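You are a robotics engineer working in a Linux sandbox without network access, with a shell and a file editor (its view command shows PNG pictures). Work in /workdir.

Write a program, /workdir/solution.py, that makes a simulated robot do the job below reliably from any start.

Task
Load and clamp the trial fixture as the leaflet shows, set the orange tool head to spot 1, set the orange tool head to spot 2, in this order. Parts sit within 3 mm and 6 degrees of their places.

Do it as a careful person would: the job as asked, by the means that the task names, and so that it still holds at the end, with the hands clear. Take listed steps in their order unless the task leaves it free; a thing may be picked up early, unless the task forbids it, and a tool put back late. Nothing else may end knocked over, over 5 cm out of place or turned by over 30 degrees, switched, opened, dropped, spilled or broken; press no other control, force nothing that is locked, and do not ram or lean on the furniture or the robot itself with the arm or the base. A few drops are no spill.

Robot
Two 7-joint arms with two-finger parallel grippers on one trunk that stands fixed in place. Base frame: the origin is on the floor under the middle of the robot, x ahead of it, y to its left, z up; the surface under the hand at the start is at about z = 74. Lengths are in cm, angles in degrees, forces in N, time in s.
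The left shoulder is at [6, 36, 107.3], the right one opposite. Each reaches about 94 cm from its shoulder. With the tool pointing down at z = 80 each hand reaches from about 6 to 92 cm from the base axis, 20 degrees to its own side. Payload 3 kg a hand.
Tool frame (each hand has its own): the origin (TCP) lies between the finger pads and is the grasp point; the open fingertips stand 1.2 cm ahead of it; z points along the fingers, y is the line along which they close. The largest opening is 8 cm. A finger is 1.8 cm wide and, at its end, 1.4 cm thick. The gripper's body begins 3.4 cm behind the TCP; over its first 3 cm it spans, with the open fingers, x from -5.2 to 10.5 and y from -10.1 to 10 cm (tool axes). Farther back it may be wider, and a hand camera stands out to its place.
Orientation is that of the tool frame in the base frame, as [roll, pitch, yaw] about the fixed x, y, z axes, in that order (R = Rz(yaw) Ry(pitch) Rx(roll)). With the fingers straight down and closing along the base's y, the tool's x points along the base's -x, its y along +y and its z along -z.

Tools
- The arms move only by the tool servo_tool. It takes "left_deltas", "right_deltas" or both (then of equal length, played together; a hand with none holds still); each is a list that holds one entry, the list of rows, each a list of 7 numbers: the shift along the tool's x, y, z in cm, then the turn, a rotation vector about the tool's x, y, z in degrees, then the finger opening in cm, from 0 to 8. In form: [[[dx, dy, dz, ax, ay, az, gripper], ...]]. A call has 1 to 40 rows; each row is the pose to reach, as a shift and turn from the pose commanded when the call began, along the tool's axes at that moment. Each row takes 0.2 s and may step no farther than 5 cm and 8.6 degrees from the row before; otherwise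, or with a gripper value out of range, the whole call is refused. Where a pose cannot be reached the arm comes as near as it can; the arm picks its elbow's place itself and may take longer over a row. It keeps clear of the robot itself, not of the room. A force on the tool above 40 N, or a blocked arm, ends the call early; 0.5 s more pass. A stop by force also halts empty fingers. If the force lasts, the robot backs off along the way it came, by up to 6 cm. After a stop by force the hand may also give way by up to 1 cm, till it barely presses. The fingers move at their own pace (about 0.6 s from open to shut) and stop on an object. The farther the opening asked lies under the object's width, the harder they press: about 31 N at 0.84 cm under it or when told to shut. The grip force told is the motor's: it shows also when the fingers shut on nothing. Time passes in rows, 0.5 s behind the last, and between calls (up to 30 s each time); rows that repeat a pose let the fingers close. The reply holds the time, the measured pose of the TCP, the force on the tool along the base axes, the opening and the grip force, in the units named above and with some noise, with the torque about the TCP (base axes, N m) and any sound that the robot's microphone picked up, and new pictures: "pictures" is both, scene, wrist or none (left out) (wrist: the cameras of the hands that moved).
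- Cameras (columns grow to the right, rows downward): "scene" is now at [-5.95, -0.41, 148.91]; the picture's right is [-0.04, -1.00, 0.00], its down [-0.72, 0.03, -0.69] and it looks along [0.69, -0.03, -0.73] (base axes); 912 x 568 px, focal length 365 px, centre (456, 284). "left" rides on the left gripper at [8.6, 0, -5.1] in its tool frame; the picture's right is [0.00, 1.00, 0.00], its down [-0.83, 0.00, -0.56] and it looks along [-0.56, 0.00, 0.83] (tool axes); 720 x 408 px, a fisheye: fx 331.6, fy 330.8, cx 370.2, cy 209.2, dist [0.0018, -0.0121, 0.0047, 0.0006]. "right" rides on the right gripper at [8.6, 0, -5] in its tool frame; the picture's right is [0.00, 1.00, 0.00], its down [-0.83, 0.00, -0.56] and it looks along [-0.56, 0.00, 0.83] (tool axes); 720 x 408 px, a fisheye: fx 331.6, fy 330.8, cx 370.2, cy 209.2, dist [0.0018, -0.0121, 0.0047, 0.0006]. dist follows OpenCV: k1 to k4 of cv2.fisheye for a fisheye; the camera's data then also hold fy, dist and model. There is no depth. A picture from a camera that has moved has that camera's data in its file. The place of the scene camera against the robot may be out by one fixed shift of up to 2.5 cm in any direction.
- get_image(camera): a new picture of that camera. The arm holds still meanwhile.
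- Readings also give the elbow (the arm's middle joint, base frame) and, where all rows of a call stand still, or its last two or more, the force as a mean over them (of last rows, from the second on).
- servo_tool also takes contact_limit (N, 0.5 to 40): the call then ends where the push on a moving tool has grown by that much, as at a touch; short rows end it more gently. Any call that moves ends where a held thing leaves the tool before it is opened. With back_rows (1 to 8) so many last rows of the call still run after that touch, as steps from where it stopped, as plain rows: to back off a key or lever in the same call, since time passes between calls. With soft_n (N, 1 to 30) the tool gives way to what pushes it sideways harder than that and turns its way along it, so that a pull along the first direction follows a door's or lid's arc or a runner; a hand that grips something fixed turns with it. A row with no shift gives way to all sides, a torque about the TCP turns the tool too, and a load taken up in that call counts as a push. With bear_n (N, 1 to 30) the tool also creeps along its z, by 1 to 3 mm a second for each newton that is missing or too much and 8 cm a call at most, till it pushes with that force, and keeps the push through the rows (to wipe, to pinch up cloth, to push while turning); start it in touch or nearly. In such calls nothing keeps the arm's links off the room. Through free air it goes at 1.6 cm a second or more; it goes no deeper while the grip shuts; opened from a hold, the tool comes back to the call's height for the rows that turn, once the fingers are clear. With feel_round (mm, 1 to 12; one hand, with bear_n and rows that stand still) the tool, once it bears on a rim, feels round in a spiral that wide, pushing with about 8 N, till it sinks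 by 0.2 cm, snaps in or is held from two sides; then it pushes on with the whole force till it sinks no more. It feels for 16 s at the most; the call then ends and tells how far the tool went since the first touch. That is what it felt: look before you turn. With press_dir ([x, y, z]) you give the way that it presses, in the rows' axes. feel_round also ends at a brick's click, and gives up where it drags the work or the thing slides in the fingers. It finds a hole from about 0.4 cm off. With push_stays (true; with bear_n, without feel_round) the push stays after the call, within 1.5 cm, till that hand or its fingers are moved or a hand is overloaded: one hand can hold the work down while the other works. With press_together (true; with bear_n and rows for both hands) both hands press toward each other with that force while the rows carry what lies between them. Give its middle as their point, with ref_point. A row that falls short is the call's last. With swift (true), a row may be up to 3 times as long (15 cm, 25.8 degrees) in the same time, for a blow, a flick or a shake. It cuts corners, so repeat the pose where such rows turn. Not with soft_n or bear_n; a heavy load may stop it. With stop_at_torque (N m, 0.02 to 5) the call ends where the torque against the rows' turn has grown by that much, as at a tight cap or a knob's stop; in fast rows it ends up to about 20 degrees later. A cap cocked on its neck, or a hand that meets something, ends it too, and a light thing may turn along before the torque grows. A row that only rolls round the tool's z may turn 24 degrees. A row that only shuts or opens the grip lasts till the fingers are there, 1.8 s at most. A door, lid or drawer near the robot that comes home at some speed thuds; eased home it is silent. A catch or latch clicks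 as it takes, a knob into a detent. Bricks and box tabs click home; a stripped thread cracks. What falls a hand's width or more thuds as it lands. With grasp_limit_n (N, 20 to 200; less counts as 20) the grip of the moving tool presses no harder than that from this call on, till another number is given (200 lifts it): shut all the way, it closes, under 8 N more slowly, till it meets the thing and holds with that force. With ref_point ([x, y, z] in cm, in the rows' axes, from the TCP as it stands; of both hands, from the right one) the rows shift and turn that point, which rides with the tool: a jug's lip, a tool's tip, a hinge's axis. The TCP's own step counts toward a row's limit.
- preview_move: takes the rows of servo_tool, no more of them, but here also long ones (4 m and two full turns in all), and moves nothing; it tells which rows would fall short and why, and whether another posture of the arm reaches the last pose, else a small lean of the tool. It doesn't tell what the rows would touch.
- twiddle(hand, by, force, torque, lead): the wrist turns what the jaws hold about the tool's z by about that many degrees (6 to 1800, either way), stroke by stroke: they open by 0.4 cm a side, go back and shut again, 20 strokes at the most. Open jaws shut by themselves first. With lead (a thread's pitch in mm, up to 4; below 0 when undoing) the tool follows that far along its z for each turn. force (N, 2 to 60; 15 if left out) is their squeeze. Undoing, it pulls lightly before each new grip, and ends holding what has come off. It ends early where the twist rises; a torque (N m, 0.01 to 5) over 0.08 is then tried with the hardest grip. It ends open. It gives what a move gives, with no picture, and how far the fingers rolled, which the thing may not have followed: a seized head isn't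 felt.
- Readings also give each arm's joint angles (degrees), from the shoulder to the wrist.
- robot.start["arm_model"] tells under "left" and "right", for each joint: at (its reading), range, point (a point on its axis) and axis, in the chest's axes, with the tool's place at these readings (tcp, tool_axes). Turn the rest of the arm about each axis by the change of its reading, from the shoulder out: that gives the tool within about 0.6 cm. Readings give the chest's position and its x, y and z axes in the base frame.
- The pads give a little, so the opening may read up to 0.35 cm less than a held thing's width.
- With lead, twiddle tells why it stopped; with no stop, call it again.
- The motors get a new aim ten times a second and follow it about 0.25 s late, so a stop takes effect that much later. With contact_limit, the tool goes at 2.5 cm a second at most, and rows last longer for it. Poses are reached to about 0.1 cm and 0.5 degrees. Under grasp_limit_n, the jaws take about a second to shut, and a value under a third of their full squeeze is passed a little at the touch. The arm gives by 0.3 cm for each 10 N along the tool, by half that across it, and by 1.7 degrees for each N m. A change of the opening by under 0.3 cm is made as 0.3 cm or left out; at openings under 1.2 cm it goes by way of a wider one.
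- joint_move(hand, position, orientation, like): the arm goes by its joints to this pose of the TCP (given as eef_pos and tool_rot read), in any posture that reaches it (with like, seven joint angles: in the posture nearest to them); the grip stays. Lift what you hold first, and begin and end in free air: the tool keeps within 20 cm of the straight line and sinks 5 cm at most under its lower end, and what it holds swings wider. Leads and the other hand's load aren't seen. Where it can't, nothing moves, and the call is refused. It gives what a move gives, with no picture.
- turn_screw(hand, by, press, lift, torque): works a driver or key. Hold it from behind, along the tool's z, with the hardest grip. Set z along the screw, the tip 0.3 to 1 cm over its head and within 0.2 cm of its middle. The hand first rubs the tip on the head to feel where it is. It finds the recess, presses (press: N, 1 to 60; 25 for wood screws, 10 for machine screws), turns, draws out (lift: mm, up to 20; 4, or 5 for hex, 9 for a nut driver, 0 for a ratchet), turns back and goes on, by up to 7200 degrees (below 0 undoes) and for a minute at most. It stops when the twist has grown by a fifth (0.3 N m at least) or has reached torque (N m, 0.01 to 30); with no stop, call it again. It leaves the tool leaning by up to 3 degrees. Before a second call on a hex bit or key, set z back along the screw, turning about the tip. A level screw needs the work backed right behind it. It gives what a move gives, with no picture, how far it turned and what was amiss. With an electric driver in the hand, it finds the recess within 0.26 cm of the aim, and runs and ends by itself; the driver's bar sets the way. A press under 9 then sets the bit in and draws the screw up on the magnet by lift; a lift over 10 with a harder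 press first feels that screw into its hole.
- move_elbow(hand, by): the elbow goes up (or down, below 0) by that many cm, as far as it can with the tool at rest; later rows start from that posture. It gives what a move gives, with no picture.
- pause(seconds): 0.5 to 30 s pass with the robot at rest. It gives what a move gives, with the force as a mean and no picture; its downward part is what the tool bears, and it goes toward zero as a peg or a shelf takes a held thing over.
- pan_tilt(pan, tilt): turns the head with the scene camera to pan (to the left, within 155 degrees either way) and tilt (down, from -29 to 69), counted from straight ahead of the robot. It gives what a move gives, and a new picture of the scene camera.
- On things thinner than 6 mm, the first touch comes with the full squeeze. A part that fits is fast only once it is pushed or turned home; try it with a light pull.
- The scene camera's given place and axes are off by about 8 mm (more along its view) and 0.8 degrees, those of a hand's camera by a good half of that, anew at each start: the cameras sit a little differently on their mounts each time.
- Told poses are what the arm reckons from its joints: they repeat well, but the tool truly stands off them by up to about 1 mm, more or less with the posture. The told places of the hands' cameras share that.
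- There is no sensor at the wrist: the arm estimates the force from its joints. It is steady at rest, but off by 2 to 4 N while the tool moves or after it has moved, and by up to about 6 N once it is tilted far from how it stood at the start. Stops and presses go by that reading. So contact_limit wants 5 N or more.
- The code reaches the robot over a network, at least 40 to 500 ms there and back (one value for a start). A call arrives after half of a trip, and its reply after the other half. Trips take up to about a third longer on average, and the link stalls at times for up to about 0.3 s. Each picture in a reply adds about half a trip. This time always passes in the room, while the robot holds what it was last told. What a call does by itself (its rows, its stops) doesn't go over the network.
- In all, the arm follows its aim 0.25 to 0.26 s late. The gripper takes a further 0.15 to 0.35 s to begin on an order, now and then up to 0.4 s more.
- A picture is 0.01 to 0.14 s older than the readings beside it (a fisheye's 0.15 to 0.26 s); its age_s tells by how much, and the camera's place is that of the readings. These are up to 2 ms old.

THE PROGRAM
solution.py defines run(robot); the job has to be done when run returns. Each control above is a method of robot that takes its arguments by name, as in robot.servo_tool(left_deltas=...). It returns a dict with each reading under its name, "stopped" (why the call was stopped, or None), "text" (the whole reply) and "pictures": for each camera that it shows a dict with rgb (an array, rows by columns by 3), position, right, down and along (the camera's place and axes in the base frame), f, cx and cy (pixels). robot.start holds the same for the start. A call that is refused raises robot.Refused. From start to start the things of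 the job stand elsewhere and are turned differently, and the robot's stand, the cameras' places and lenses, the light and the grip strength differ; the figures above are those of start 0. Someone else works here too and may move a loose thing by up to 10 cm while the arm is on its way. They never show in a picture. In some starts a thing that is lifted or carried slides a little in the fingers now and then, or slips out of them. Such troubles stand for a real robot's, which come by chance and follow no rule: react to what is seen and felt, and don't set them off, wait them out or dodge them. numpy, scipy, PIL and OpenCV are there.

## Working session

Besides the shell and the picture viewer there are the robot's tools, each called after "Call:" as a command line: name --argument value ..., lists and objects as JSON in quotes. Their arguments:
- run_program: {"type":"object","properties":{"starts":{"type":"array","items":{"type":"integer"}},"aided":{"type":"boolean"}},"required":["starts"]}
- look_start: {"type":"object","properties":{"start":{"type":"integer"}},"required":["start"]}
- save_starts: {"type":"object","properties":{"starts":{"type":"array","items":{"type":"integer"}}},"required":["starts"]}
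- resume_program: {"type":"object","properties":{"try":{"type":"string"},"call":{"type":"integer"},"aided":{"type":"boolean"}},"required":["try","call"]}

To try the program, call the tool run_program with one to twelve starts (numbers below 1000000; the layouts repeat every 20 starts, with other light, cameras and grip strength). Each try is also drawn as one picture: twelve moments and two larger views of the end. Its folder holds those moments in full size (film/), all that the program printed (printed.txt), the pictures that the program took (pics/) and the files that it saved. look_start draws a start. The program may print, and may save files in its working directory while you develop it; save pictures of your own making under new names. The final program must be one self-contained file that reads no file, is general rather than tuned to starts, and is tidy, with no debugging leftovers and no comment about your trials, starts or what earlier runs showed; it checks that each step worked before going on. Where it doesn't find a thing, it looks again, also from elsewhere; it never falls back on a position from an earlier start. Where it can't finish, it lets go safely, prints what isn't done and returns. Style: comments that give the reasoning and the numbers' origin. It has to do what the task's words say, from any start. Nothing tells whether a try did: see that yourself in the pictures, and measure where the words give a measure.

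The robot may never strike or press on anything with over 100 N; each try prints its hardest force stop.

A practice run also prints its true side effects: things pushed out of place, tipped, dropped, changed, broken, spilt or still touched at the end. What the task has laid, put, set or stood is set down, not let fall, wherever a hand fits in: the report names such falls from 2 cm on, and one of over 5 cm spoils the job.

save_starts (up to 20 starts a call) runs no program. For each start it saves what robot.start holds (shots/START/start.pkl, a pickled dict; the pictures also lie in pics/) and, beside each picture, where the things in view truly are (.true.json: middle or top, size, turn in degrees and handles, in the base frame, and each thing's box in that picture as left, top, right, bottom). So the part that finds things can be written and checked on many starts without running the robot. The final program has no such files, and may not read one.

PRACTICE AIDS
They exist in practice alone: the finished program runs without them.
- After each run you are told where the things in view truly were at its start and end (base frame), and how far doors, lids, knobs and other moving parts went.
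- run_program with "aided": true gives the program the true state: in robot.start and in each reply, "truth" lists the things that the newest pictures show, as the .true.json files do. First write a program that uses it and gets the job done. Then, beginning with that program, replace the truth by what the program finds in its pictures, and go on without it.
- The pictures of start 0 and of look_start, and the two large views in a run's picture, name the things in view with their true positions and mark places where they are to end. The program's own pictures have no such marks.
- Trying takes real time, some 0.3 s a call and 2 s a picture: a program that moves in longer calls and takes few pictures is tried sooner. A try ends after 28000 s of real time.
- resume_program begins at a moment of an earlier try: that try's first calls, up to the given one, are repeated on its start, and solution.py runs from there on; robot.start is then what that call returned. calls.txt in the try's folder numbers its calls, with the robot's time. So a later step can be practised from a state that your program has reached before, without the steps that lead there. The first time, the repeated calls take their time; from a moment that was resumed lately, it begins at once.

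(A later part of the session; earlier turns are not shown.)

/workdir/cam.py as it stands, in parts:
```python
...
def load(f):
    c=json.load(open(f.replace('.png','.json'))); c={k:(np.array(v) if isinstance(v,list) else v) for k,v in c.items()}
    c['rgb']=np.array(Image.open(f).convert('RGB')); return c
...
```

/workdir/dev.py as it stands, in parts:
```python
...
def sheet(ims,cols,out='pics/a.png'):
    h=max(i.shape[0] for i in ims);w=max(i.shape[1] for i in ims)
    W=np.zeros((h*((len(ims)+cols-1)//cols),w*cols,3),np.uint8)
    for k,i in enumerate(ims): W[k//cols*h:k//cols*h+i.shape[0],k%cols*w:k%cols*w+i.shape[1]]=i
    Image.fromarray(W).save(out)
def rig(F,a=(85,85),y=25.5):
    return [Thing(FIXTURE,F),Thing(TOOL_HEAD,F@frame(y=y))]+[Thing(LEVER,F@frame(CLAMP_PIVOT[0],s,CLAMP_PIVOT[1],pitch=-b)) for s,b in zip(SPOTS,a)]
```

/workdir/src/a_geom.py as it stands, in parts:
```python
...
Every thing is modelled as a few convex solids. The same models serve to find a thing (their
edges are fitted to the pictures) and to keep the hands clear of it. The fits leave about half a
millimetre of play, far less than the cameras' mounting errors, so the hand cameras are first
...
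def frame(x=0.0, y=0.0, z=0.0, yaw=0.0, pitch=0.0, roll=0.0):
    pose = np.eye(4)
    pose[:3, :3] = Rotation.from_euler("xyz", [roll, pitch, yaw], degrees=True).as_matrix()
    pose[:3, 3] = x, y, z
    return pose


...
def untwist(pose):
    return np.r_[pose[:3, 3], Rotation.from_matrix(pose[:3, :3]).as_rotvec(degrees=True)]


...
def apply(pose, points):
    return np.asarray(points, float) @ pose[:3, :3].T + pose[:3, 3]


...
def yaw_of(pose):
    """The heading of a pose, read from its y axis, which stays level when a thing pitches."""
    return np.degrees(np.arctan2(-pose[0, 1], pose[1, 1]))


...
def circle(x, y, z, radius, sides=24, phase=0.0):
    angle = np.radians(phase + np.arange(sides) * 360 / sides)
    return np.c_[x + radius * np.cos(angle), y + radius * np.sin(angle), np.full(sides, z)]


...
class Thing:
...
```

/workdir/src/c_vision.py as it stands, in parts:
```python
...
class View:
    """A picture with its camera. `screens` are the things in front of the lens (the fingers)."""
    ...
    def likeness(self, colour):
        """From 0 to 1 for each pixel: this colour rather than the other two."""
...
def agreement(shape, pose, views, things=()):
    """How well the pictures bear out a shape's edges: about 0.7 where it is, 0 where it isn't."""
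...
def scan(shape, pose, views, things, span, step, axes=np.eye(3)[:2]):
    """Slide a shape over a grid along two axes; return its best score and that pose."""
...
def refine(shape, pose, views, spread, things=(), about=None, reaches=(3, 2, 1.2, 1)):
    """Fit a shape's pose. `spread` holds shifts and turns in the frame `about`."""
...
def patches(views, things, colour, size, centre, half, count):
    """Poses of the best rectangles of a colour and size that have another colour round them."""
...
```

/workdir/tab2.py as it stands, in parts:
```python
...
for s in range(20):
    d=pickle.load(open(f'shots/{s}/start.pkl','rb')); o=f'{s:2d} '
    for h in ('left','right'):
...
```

```bash
cd /workdir; cat >> dev.py <<'EOF'
def truth_things(T):
    """true poses in my models' frames"""
    out={'pin':[],'bracket':[],'nut':[],'cross':[],'board':[]}
    for t in T:
        n=t['name'];c=t['centre']
        if 'left toggle' in n: out['F']=frame(t['pivot'][0]+5.9,t['pivot'][1]-6.5,74)
        elif 'foot_top_z' not in t: continue
        elif 'pin' in n: out['pin'].append(frame(c[0],c[1],t['foot_top_z'][0]))
        elif 'bracket' in n: out['bracket'].append(frame(c[0],c[1],t['foot_top_z'][0],yaw=t['yaw']+90)@frame(-.05))
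        elif 'nut' in n: out['nut'].append(frame(c[0],c[1],t['foot_top_z'][0],yaw=t['yaw']+90))
        elif 'cross' in n: out['cross'].append(frame(c[0],c[1],t['foot_top_z'][0],yaw=t['yaw']+90))
        elif 'board' in n: out['board'].append(frame(c[0],c[1],74,yaw=t['yaw']+90))
        elif 'leaflet' in n: out['leaflet']=t
    return out
def truth(s):
    T={}
    for c in ['scene','left','right']:
        for t in json.load(open(f'/workdir/shots/{s%20}/pics/000_{c}.true.json'))['things']: T[(t['name'],tuple(t['centre']))]=t
    return truth_things(T.values())
SH={'pin':PIN,'bracket':BRACKET,'nut':NUT,'cross':CROSS_MEMBER,'board':BOARD}
def loose(t): return [Thing(SH[k],p) for k in SH for p in t[k]]
EOF
cat > lay.py <<'EOF'
from dev import *
ims=[]
for s in range(20):
    t=truth(s); im=np.full((270,480,3),255,np.uint8); px=lambda P:np.c_[240-(P[:,1]-8)*4,270-(P[:,0]-25)*4].astype(np.int32)
    for th in rig(t['F'])+loose(t):
        for c in th.shape.solids:
            col=(255,0,0) if th.shape is PIN else (0,0,255) if th.shape is BRACKET else (0,0,0)
            cv2.polylines(im,[cv2.convexHull(px(apply(th.pose,c)))],True,col,1,cv2.LINE_AA)
    for y,col in((36,(0,160,0)),(-36,(200,120,0))):
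        for r in (29,79): cv2.circle(im,tuple(map(int,px(np.array([[6,y]]))[0])),r*4,col,1,cv2.LINE_AA)
    cv2.putText(im,str(s),(4,16),0,.6,(0,0,0)); im[-1]=0;im[:,-1]=0; ims.append(im)
sheet(ims,4,'pics/lay.png')
EOF
python lay.py; cat runs/006_start0/calls.txt | head -20 | cut -c1-250; head -30 runs/006_start0/printed.txt | cut -c1-330
```

```text
1 2.1 s servo_tool
2 5.3 s servo_tool
3 6.9 s servo_tool
4 8.5 s servo_tool
5 10.6 s servo_tool
6 12.2 s servo_tool
7 14.6 s servo_tool
8 16.1 s servo_tool
9 19.1 s servo_tool
10 19.2 s get_image
11 21.1 s servo_tool
12 22.3 s servo_tool
13 25.0 s servo_tool
14 26.6 s servo_tool
15 28.2 s servo_tool
16 30.1 s servo_tool
17 31.7 s servo_tool
18 33.5 s servo_tool
19 35.0 s servo_tool
20 38.0 s servo_tool
left t 2.1 cmd [ 45.  45. 108.] at [ 45.01  45.02 108.01] [-179.8, 0.1, 179.9] f [ 0.2 -2.2  1.2] w 8.0 [0.9, -27.0, -12.9, 144.0, -6.3, 62.5, -7.8]
right t 5.3 cmd [ 55.5 -11.3  92. ] at [ 55.53 -11.29  92.  ] [-179.9, -0.1, -90.0] f [0.1 0.6 0.6] w 4.0 [14.1, 13.2, 12.5, 126.1, -4.5, 41.0, -60.3]
right t 6.9 cmd [ 55.5 -11.3  81. ] at [ 55.55 -11.31  81.04] [-179.9, -0.1, -90.0] f [-1.4  0.5 -0.3] w 4.0 [15.8, 26.9, 9.9, 125.9, -9.8, 27.9, -56.6]
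right t 8.5 cmd [ 55.5 -11.3  77.3] at [ 55.56 -11.29  77.32] [-179.9, -0.1, -90.1] f [0.2 0.4 0.2] w 4.0 [16.9, 32.1, 8.6, 124.5, -11.5, 24.1, -55.3]
right t 10.6 cmd [ 55.5 -11.3  77.3] at [ 55.57 -11.27  77.4 ] [-179.8, 0.0, -90.0] f [-0.2  0.3  3. ] w 1.1 [16.8, 32.0, 8.6, 124.5, -11.4, 24.1, -55.4]
   >> ["right joints allow a turn about the tool's z of: [220.0, -180.0]"]
right t 12.2 cmd [ 55.5 -11.3  92. ] at [ 55.54 -11.32  91.99] [-179.9, -0.1, -90.0] f [0.  0.  0.2] w 1.1 [12.8, 13.3, 13.8, 126.1, -5.0, 41.1, -60.0]
   >> ["right joints allow a turn about the tool's z of: [180.0, -180.0]"]
right t 14.6 cmd [62.  19.8 92. ] at [61.99 19.81 92.03] [-179.8, -0.2, -90.0] f [-0.6 -0.4  0.4] w 1.1 [37.9, 59.1, 14.4, 49.7, -13.2, 72.4, -40.5]
right t 16.1 cmd [62.  19.8 81.6] at [62.08 19.77 81.58] [-179.8, -0.1, -90.0] f [ 0.1  0.  -0.2] w 1.1 [38.2, 67.5, 13.4, 49.9, -14.0, 63.9, -40.3]
TRUE {'name': 'locating pin', 'centre': [62.1, 19.8, 80.3], 'size': [1.8, 1.8, 4.3], 'yaw': 45.0, 'tilt': 0, 'foot_top_z': [78.2, 82.5]}
right t 19.1 cmd [62.  19.8 79. ] at [62.02 19.8  79.17] [-179.9, 0.0, -90.0] f [-1.6 -0.8  3.8] w 1.1 [38.5, 70.3, 13.2, 48.2, -14.1, 62.6, -40.4]
   >> ["right joints allow a turn about the tool's z of: [170.0, -170.0]"]
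TRUE {'name': 'locating pin', 'centre': [62.0, 19.8, 78.0], 'size': [1.8, 1.8, 4.3], 'yaw': 45.0, 'tilt': 0, 'foot_top_z': [75.8, 80.1]}
right t 21.1 cmd [62.  19.8 79. ] at [62.04 19.8  78.97] [-179.9, 0.0, -90.0] f [-0.2  0.4  0.1] w 3.0 [38.5, 70.5, 13.2, 48.1, -14.1, 62.5, -40.4]
right t 22.3 cmd [62.  19.8 92. ] at [62.   19.79 92.06] [-179.9, 0.0, -90.0] f [ 0.3 -0.1 -2. ] w 3.0 [37.8, 58.9, 14.4, 50.2, -13.0, 72.1, -40.6]
TRUE {'name': 'locating pin', 'centre': [62.0, 19.8, 77.9], 'size': [1.8, 1.8, 4.3], 'yaw': 45.0, 'tilt': 0, 'foot_top_z': [75.8, 80.1]}
right t 25.0 cmd [44.  -9.3 92. ] at [44.06 -9.32 91.98] [-179.8, 0.1, -90.1] f [-0.2  0.2  0.7] w 4.0 [16.9, 0.2, 18.2, 143.8, -0.2, 35.8, -54.7]
right t 26.6 cmd [44.  -9.3 81. ] at [44.02 -9.31 80.99] [-179.9, 0.0, -90.0] f [ 0.4 -0.1  1.4] w 4.0 [21.8, 17.3, 11.6, 143.5, -10.4, 19.8, -47.3]
right t 28.2 cmd [44.  -9.3 77.3] at [44.   -9.31 77.29] [-179.9, 0.0, -90.0] f [-0.4  0.4  0.7] w 4.0 [24.0, 23.6, 8.7, 142.0, -13.8, 15.0, -44.7]
right t 30.1 cmd [44.  -9.3 77.3] at [44.   -9.31 77.3 ] [-179.9, 0.0, -90.0] f [-0.4  0.6  0.8] w 1.65 [23.9, 23.6, 8.7, 142.0, -13.7, 15.0, -44.7]
   >> ["right joints allow a turn about the tool's z of: [220.0, -200.0]"]
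right t 31.7 cmd [44.  -9.3 92. ] at [44.01 -9.29 92.  ] [-180.0, 0.0, -90.0] f [ 0.5 -0.9 -0.6] w 1.65 [18.0, 0.2, 17.1, 143.7, -0.2, 36.1, -54.7]
   >> ["right joints allow a turn about the tool's z of: [170.0, -150.0]"]
right t 33.5 cmd [62.  -5.8 92. ] at [62.07 -5.74 92.02] [-179.9, 0.0, -90.0] f [ 0.  -0.5  0.7] w 1.65 [16.3, 25.8, 13.0, 106.9, -7.6, 48.1, -56.7]
right t 35.0 cmd [62.  -5.8 81.6] at [62.06 -5.76 81.58] [-179.9, 0.0, -90.0] f [ 0.  -0.6  1.1] w 1.65 [17.7, 36.6, 11.1, 107.0, -11.0, 37.3, -54.6]
TRUE {'name': 'locating pin', 'centre': [62.1, -5.7, 80.4], 'size': [1.8, 1.8, 4.3], 'yaw': -80.0, 'tilt': 0, 'foot_top_z': [78.3, 82.6]}
right t 38.0 cmd [62.  -5.8 79. ] at [62.02 -5.8  78.97] [-179.9, 0.0, -90.0] f [-1.1 -1.7 -0.4] w 1.65 [18.1, 39.6, 10.4, 106.4, -11.7, 35.0, -54.1]
   >> ["right joints allow a turn about the tool's z of: [210.0, -180.0]"]
TRUE {'name': 'locating pin', 'centre': [62.0, -5.8, 78.0], 'size': [1.8, 1.8, 4.3], 'yaw': -79.0, 'tilt': 0, 'foot_top_z': [75.8, 80.1]}
```

View /workdir/pics/lay.png

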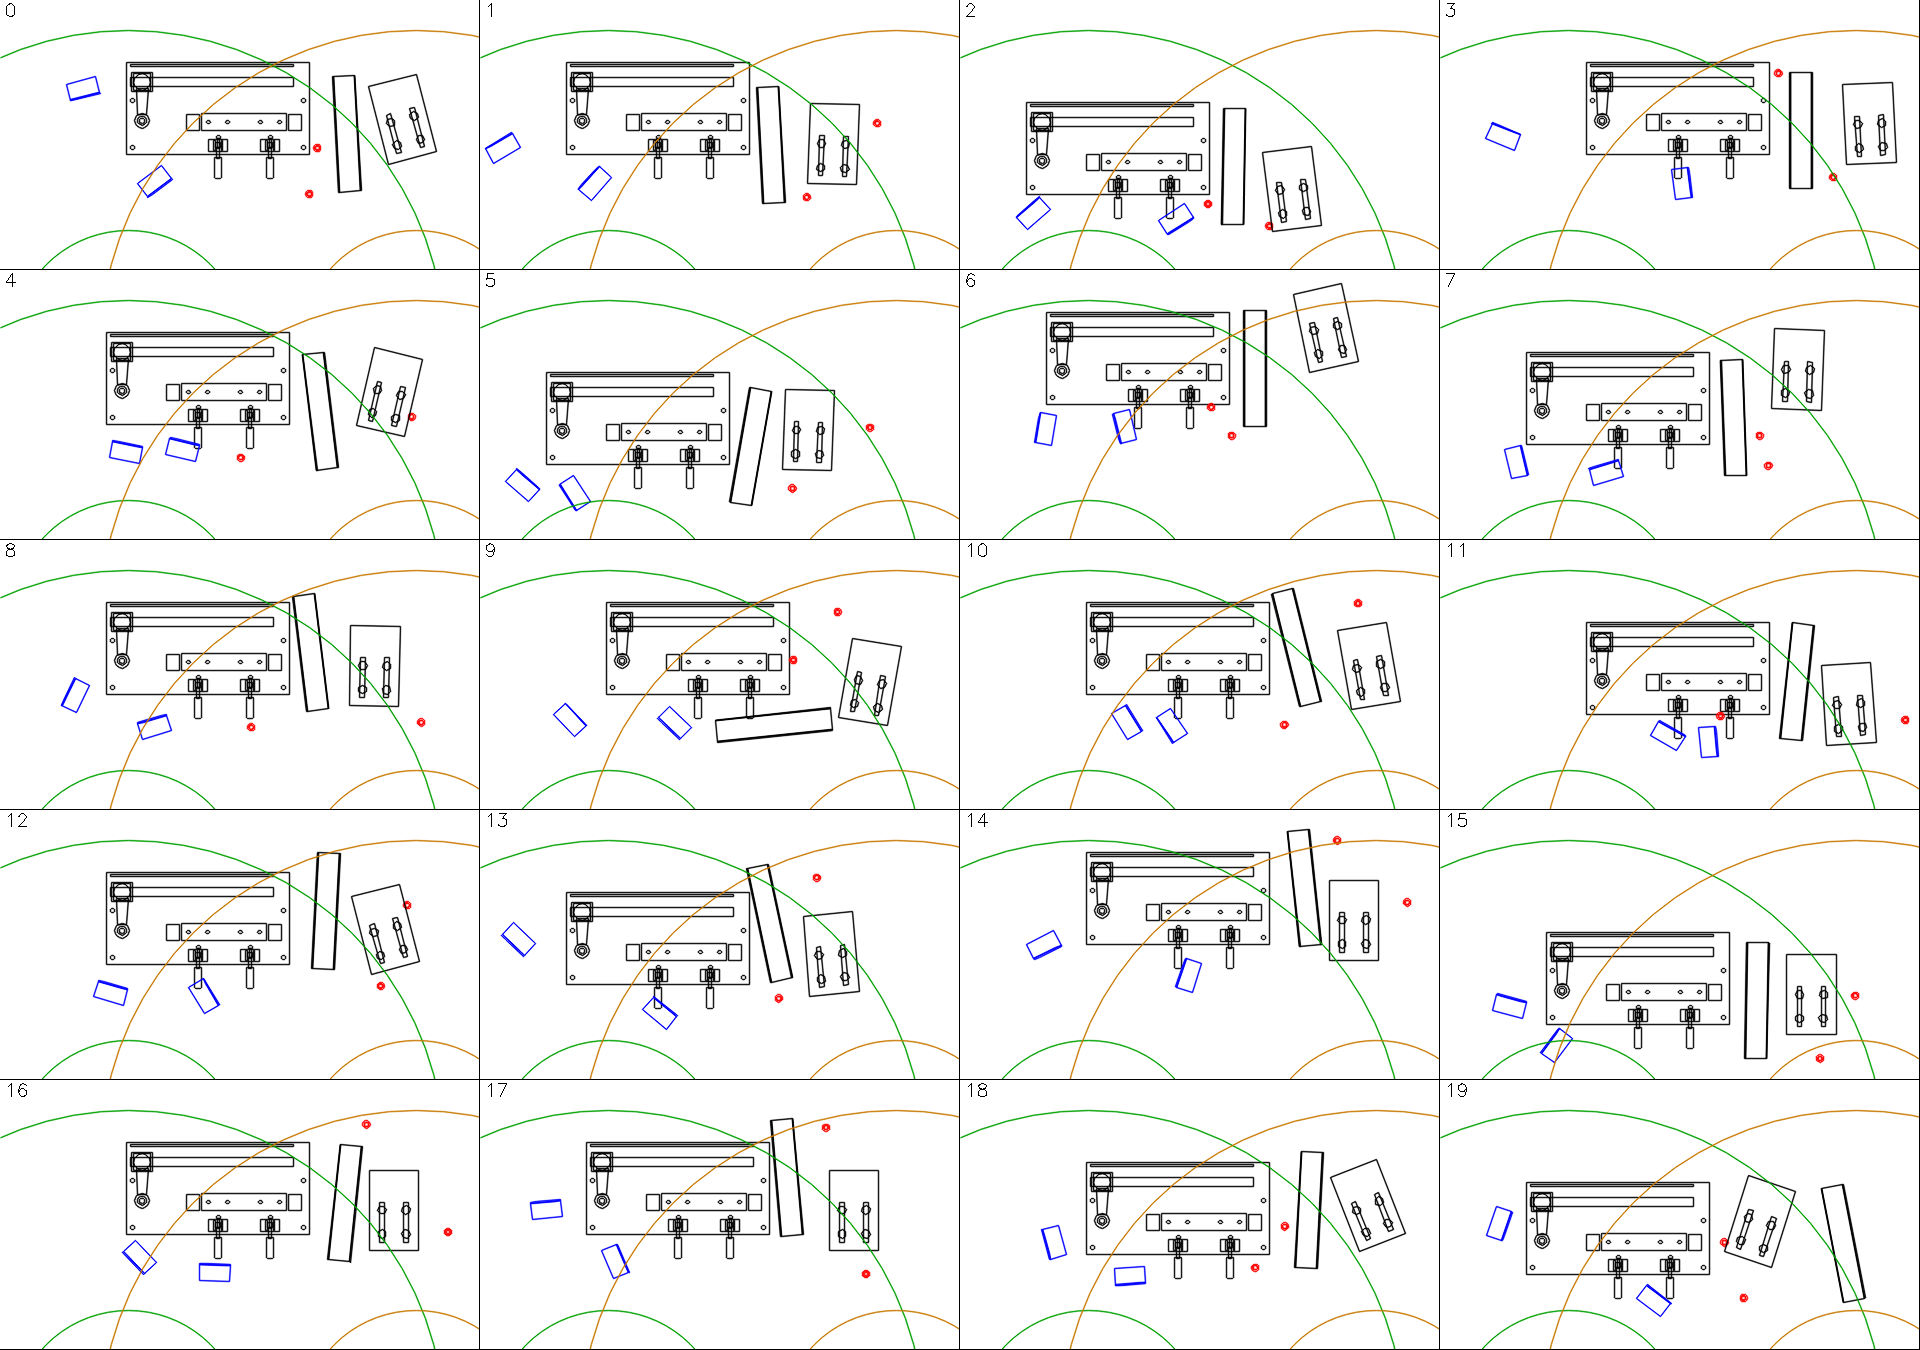

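```bash
cd /workdir; cat > t2.py <<'EOF'
from dev import *
ims=[]
for s in range(20):
    st=pickle.load(open(f'shots/{s}/start.pkl','rb')); v=View(st['pictures']['scene']); t=truth(s); t0=time.time()
    c=patches([v],[],MAROON,(23,45.8),np.array([60,0,75.6]),60,2)
    res=[]
    for p in c:
        yaw=(yaw_of(p)+90)%180-90
        best=max((scan(FIXTURE,frame(p[0,3],p[1,3],74,yaw=yaw+d)@frame(-3.5,-6.5),[v],[],7,.7) for d in (-9,-6,-3,0,3,6,9)),key=lambda a:a[0])
        G=refine(FIXTURE,best[1],[v],[1,1,.01,.01,.01,3])
        res.append((round(agreement(FIXTURE,G,[v]),2),untwist(inv(t['F'])@p@frame(-3.5,-6.5))[[0,1,5]],untwist(inv(t['F'])@G)[[0,1,5]]))
    print(s,res,round(time.time()-t0,1))
    if s%2==0:
        L=np.dstack([v.likeness(MAROON),v.likeness(WOOD)*.5,v.likeness(GREY)])*255
        ims+=[np.clip(v.image*1.3,0,255)[110:440,200:700].astype(np.uint8),L[110:440,200:700].astype(np.uint8)]
sheet(ims,4)
EOF
python t2.py
```

```text
0 [(np.float64(0.58), array([-3.5,  2.5,  0. ]), array([-0.57,  2.  , -1.57])), (np.float64(0.36), array([  6.47,  26.87, 171.  ]), array([-0.47,  7.11, -1.49]))] 0.3
1 [(np.float64(0.61), array([-2.5,  2.5,  0. ]), array([ 0.66,  2.03, -0.5 ])), (np.float64(0.33), array([  7.47,  26.87, 171.  ]), array([ 0.71,  7.2 , -0.5 ]))] 0.3
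2 [(np.float64(0.57), array([ 0.5, -1.5,  0. ]), array([ 4.11, -1.36, -1.05])), (np.float64(0.07), array([ 21.81,  31.85, 141.  ]), array([ 14.11,  18.43, -32.74]))] 0.3
3 [(np.float64(0.44), array([ 1.5, -0.5,  0. ]), array([ 4.05, -1.07, -0.47])), (np.float64(0.23), array([ 1.5, 11.5,  0. ]), array([ 4.07, 12.33, -0.24]))] 0.3
4 [(np.float64(0.6), array([-0.5, -1.5,  0. ]), array([ 3.12, -1.31, -0.26])), (np.float64(0.36), array([-0.5, 10.5,  0. ]), array([ 3.14,  3.82, -0.18]))] 0.3
5 [(np.float64(0.58), array([ 0.5, -0.5,  0. ]), array([ 1.83, -1.2 , -0.88])), (np.float64(0.08), array([ 18.81,  31.85, 141.  ]), array([ 11.23,  18.54, -32.52]))] 0.3
6 [(np.float64(0.65), array([-1.5, -0.5,  0. ]), array([ 1.35, -0.43, -1.16])), (np.float64(0.36), array([  5.84,  24.31, 177.  ]), array([ 1.45,  5.19, -1.14]))] 0.3
7 [(np.float64(0.63), array([0.5, 0.5, 0. ]), array([ 0.89,  0.07, -0.36])), (np.float64(0.32), array([  7.47,  24.87, 171.  ]), array([ 0.92,  5.33, -0.29]))] 0.4
8 [(np.float64(0.51), array([0.5, 1.5, 0. ]), array([ 2.92,  1.53, -0.67])), (np.float64(0.29), array([ 0.5, 13.5,  0. ]), array([ 3.03,  6.9 , -0.12]))] 0.3
9 [(np.float64(0.58), array([-1.5,  1.5,  0. ]), array([ 1.88,  0.93, -1.62])), (np.float64(0.36), array([-1.5, 13.5,  0. ]), array([ 2.03,  6.1 , -1.5 ]))] 0.3
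10 [(np.float64(0.41), array([-0.5,  0.5,  0. ]), array([ 2.97,  0.36, -1.29])), (np.float64(0.24), array([-0.5, 12.5,  0. ]), array([ 3.23,  6.81, -0.43]))] 0.3
11 [(np.float64(0.38), array([-1.5, -0.5,  0. ]), array([ 2.42, -0.77, -1.77])), (np.float64(0.21), array([-1.5, 11.5,  0. ]), array([2.18, 4.5 , 0.54]))] 0.3
12 [(np.float64(0.49), array([-3.5, -0.5,  0. ]), array([ 0.27, -0.66,  0.29])), (np.float64(0.3), array([-3.5, 11.5,  0. ]), array([0.23, 4.44, 0.6 ]))] 0.3
13 [(np.float64(0.59), array([-3.5, -0.5,  0. ]), array([-0.06, -0.9 , -0.5 ])), (np.float64(0.31), array([  6.47,  23.87, 171.  ]), array([-0.02,  4.88, -0.08]))] 0.3
14 [(np.float64(0.67), array([-2.5,  0.5,  0. ]), array([-1.27,  0.83, -1.19])), (np.float64(0.33), array([  2.84,  25.31, 177.  ]), array([-1.07, 10.11, -1.33]))] 0.3
15 [(np.float64(0.59), array([ 0.5, -1.5,  0. ]), array([ 1.05, -1.55, -0.5 ])), (np.float64(0.33), array([ 0.5, 10.5,  0. ]), array([ 1.09,  3.39, -0.47]))] 0.3
16 [(np.float64(0.54), array([-2.5, -1.5,  0. ]), array([-1.46, -1.62,  1.62])), (np.float64(0.33), array([  5.16,  23.1 , 174.  ]), array([-1.51,  3.32,  1.13]))] 0.3
17 [(np.float64(0.62), array([-1.5,  0.5,  0. ]), array([-0.36,  0.42, -0.86])), (np.float64(0.31), array([  6.47,  24.87, 171.  ]), array([-0.28,  6.22, -0.95]))] 0.3
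18 [(np.float64(0.51), array([0.5, 1.5, 0. ]), array([ 4.1 ,  1.48, -0.39])), (np.float64(0.28), array([ 11.16,  26.1 , 174.  ]), array([4.2 , 7.16, 0.02]))] 0.3
19 [(np.float64(0.59), array([-4.5,  0.5,  0. ]), array([-0.33,  0.25, -0.03])), (np.float64(0.33), array([  5.16,  25.1 , 174.  ]), array([-0.33,  5.44,  0.06]))] 0.4
```

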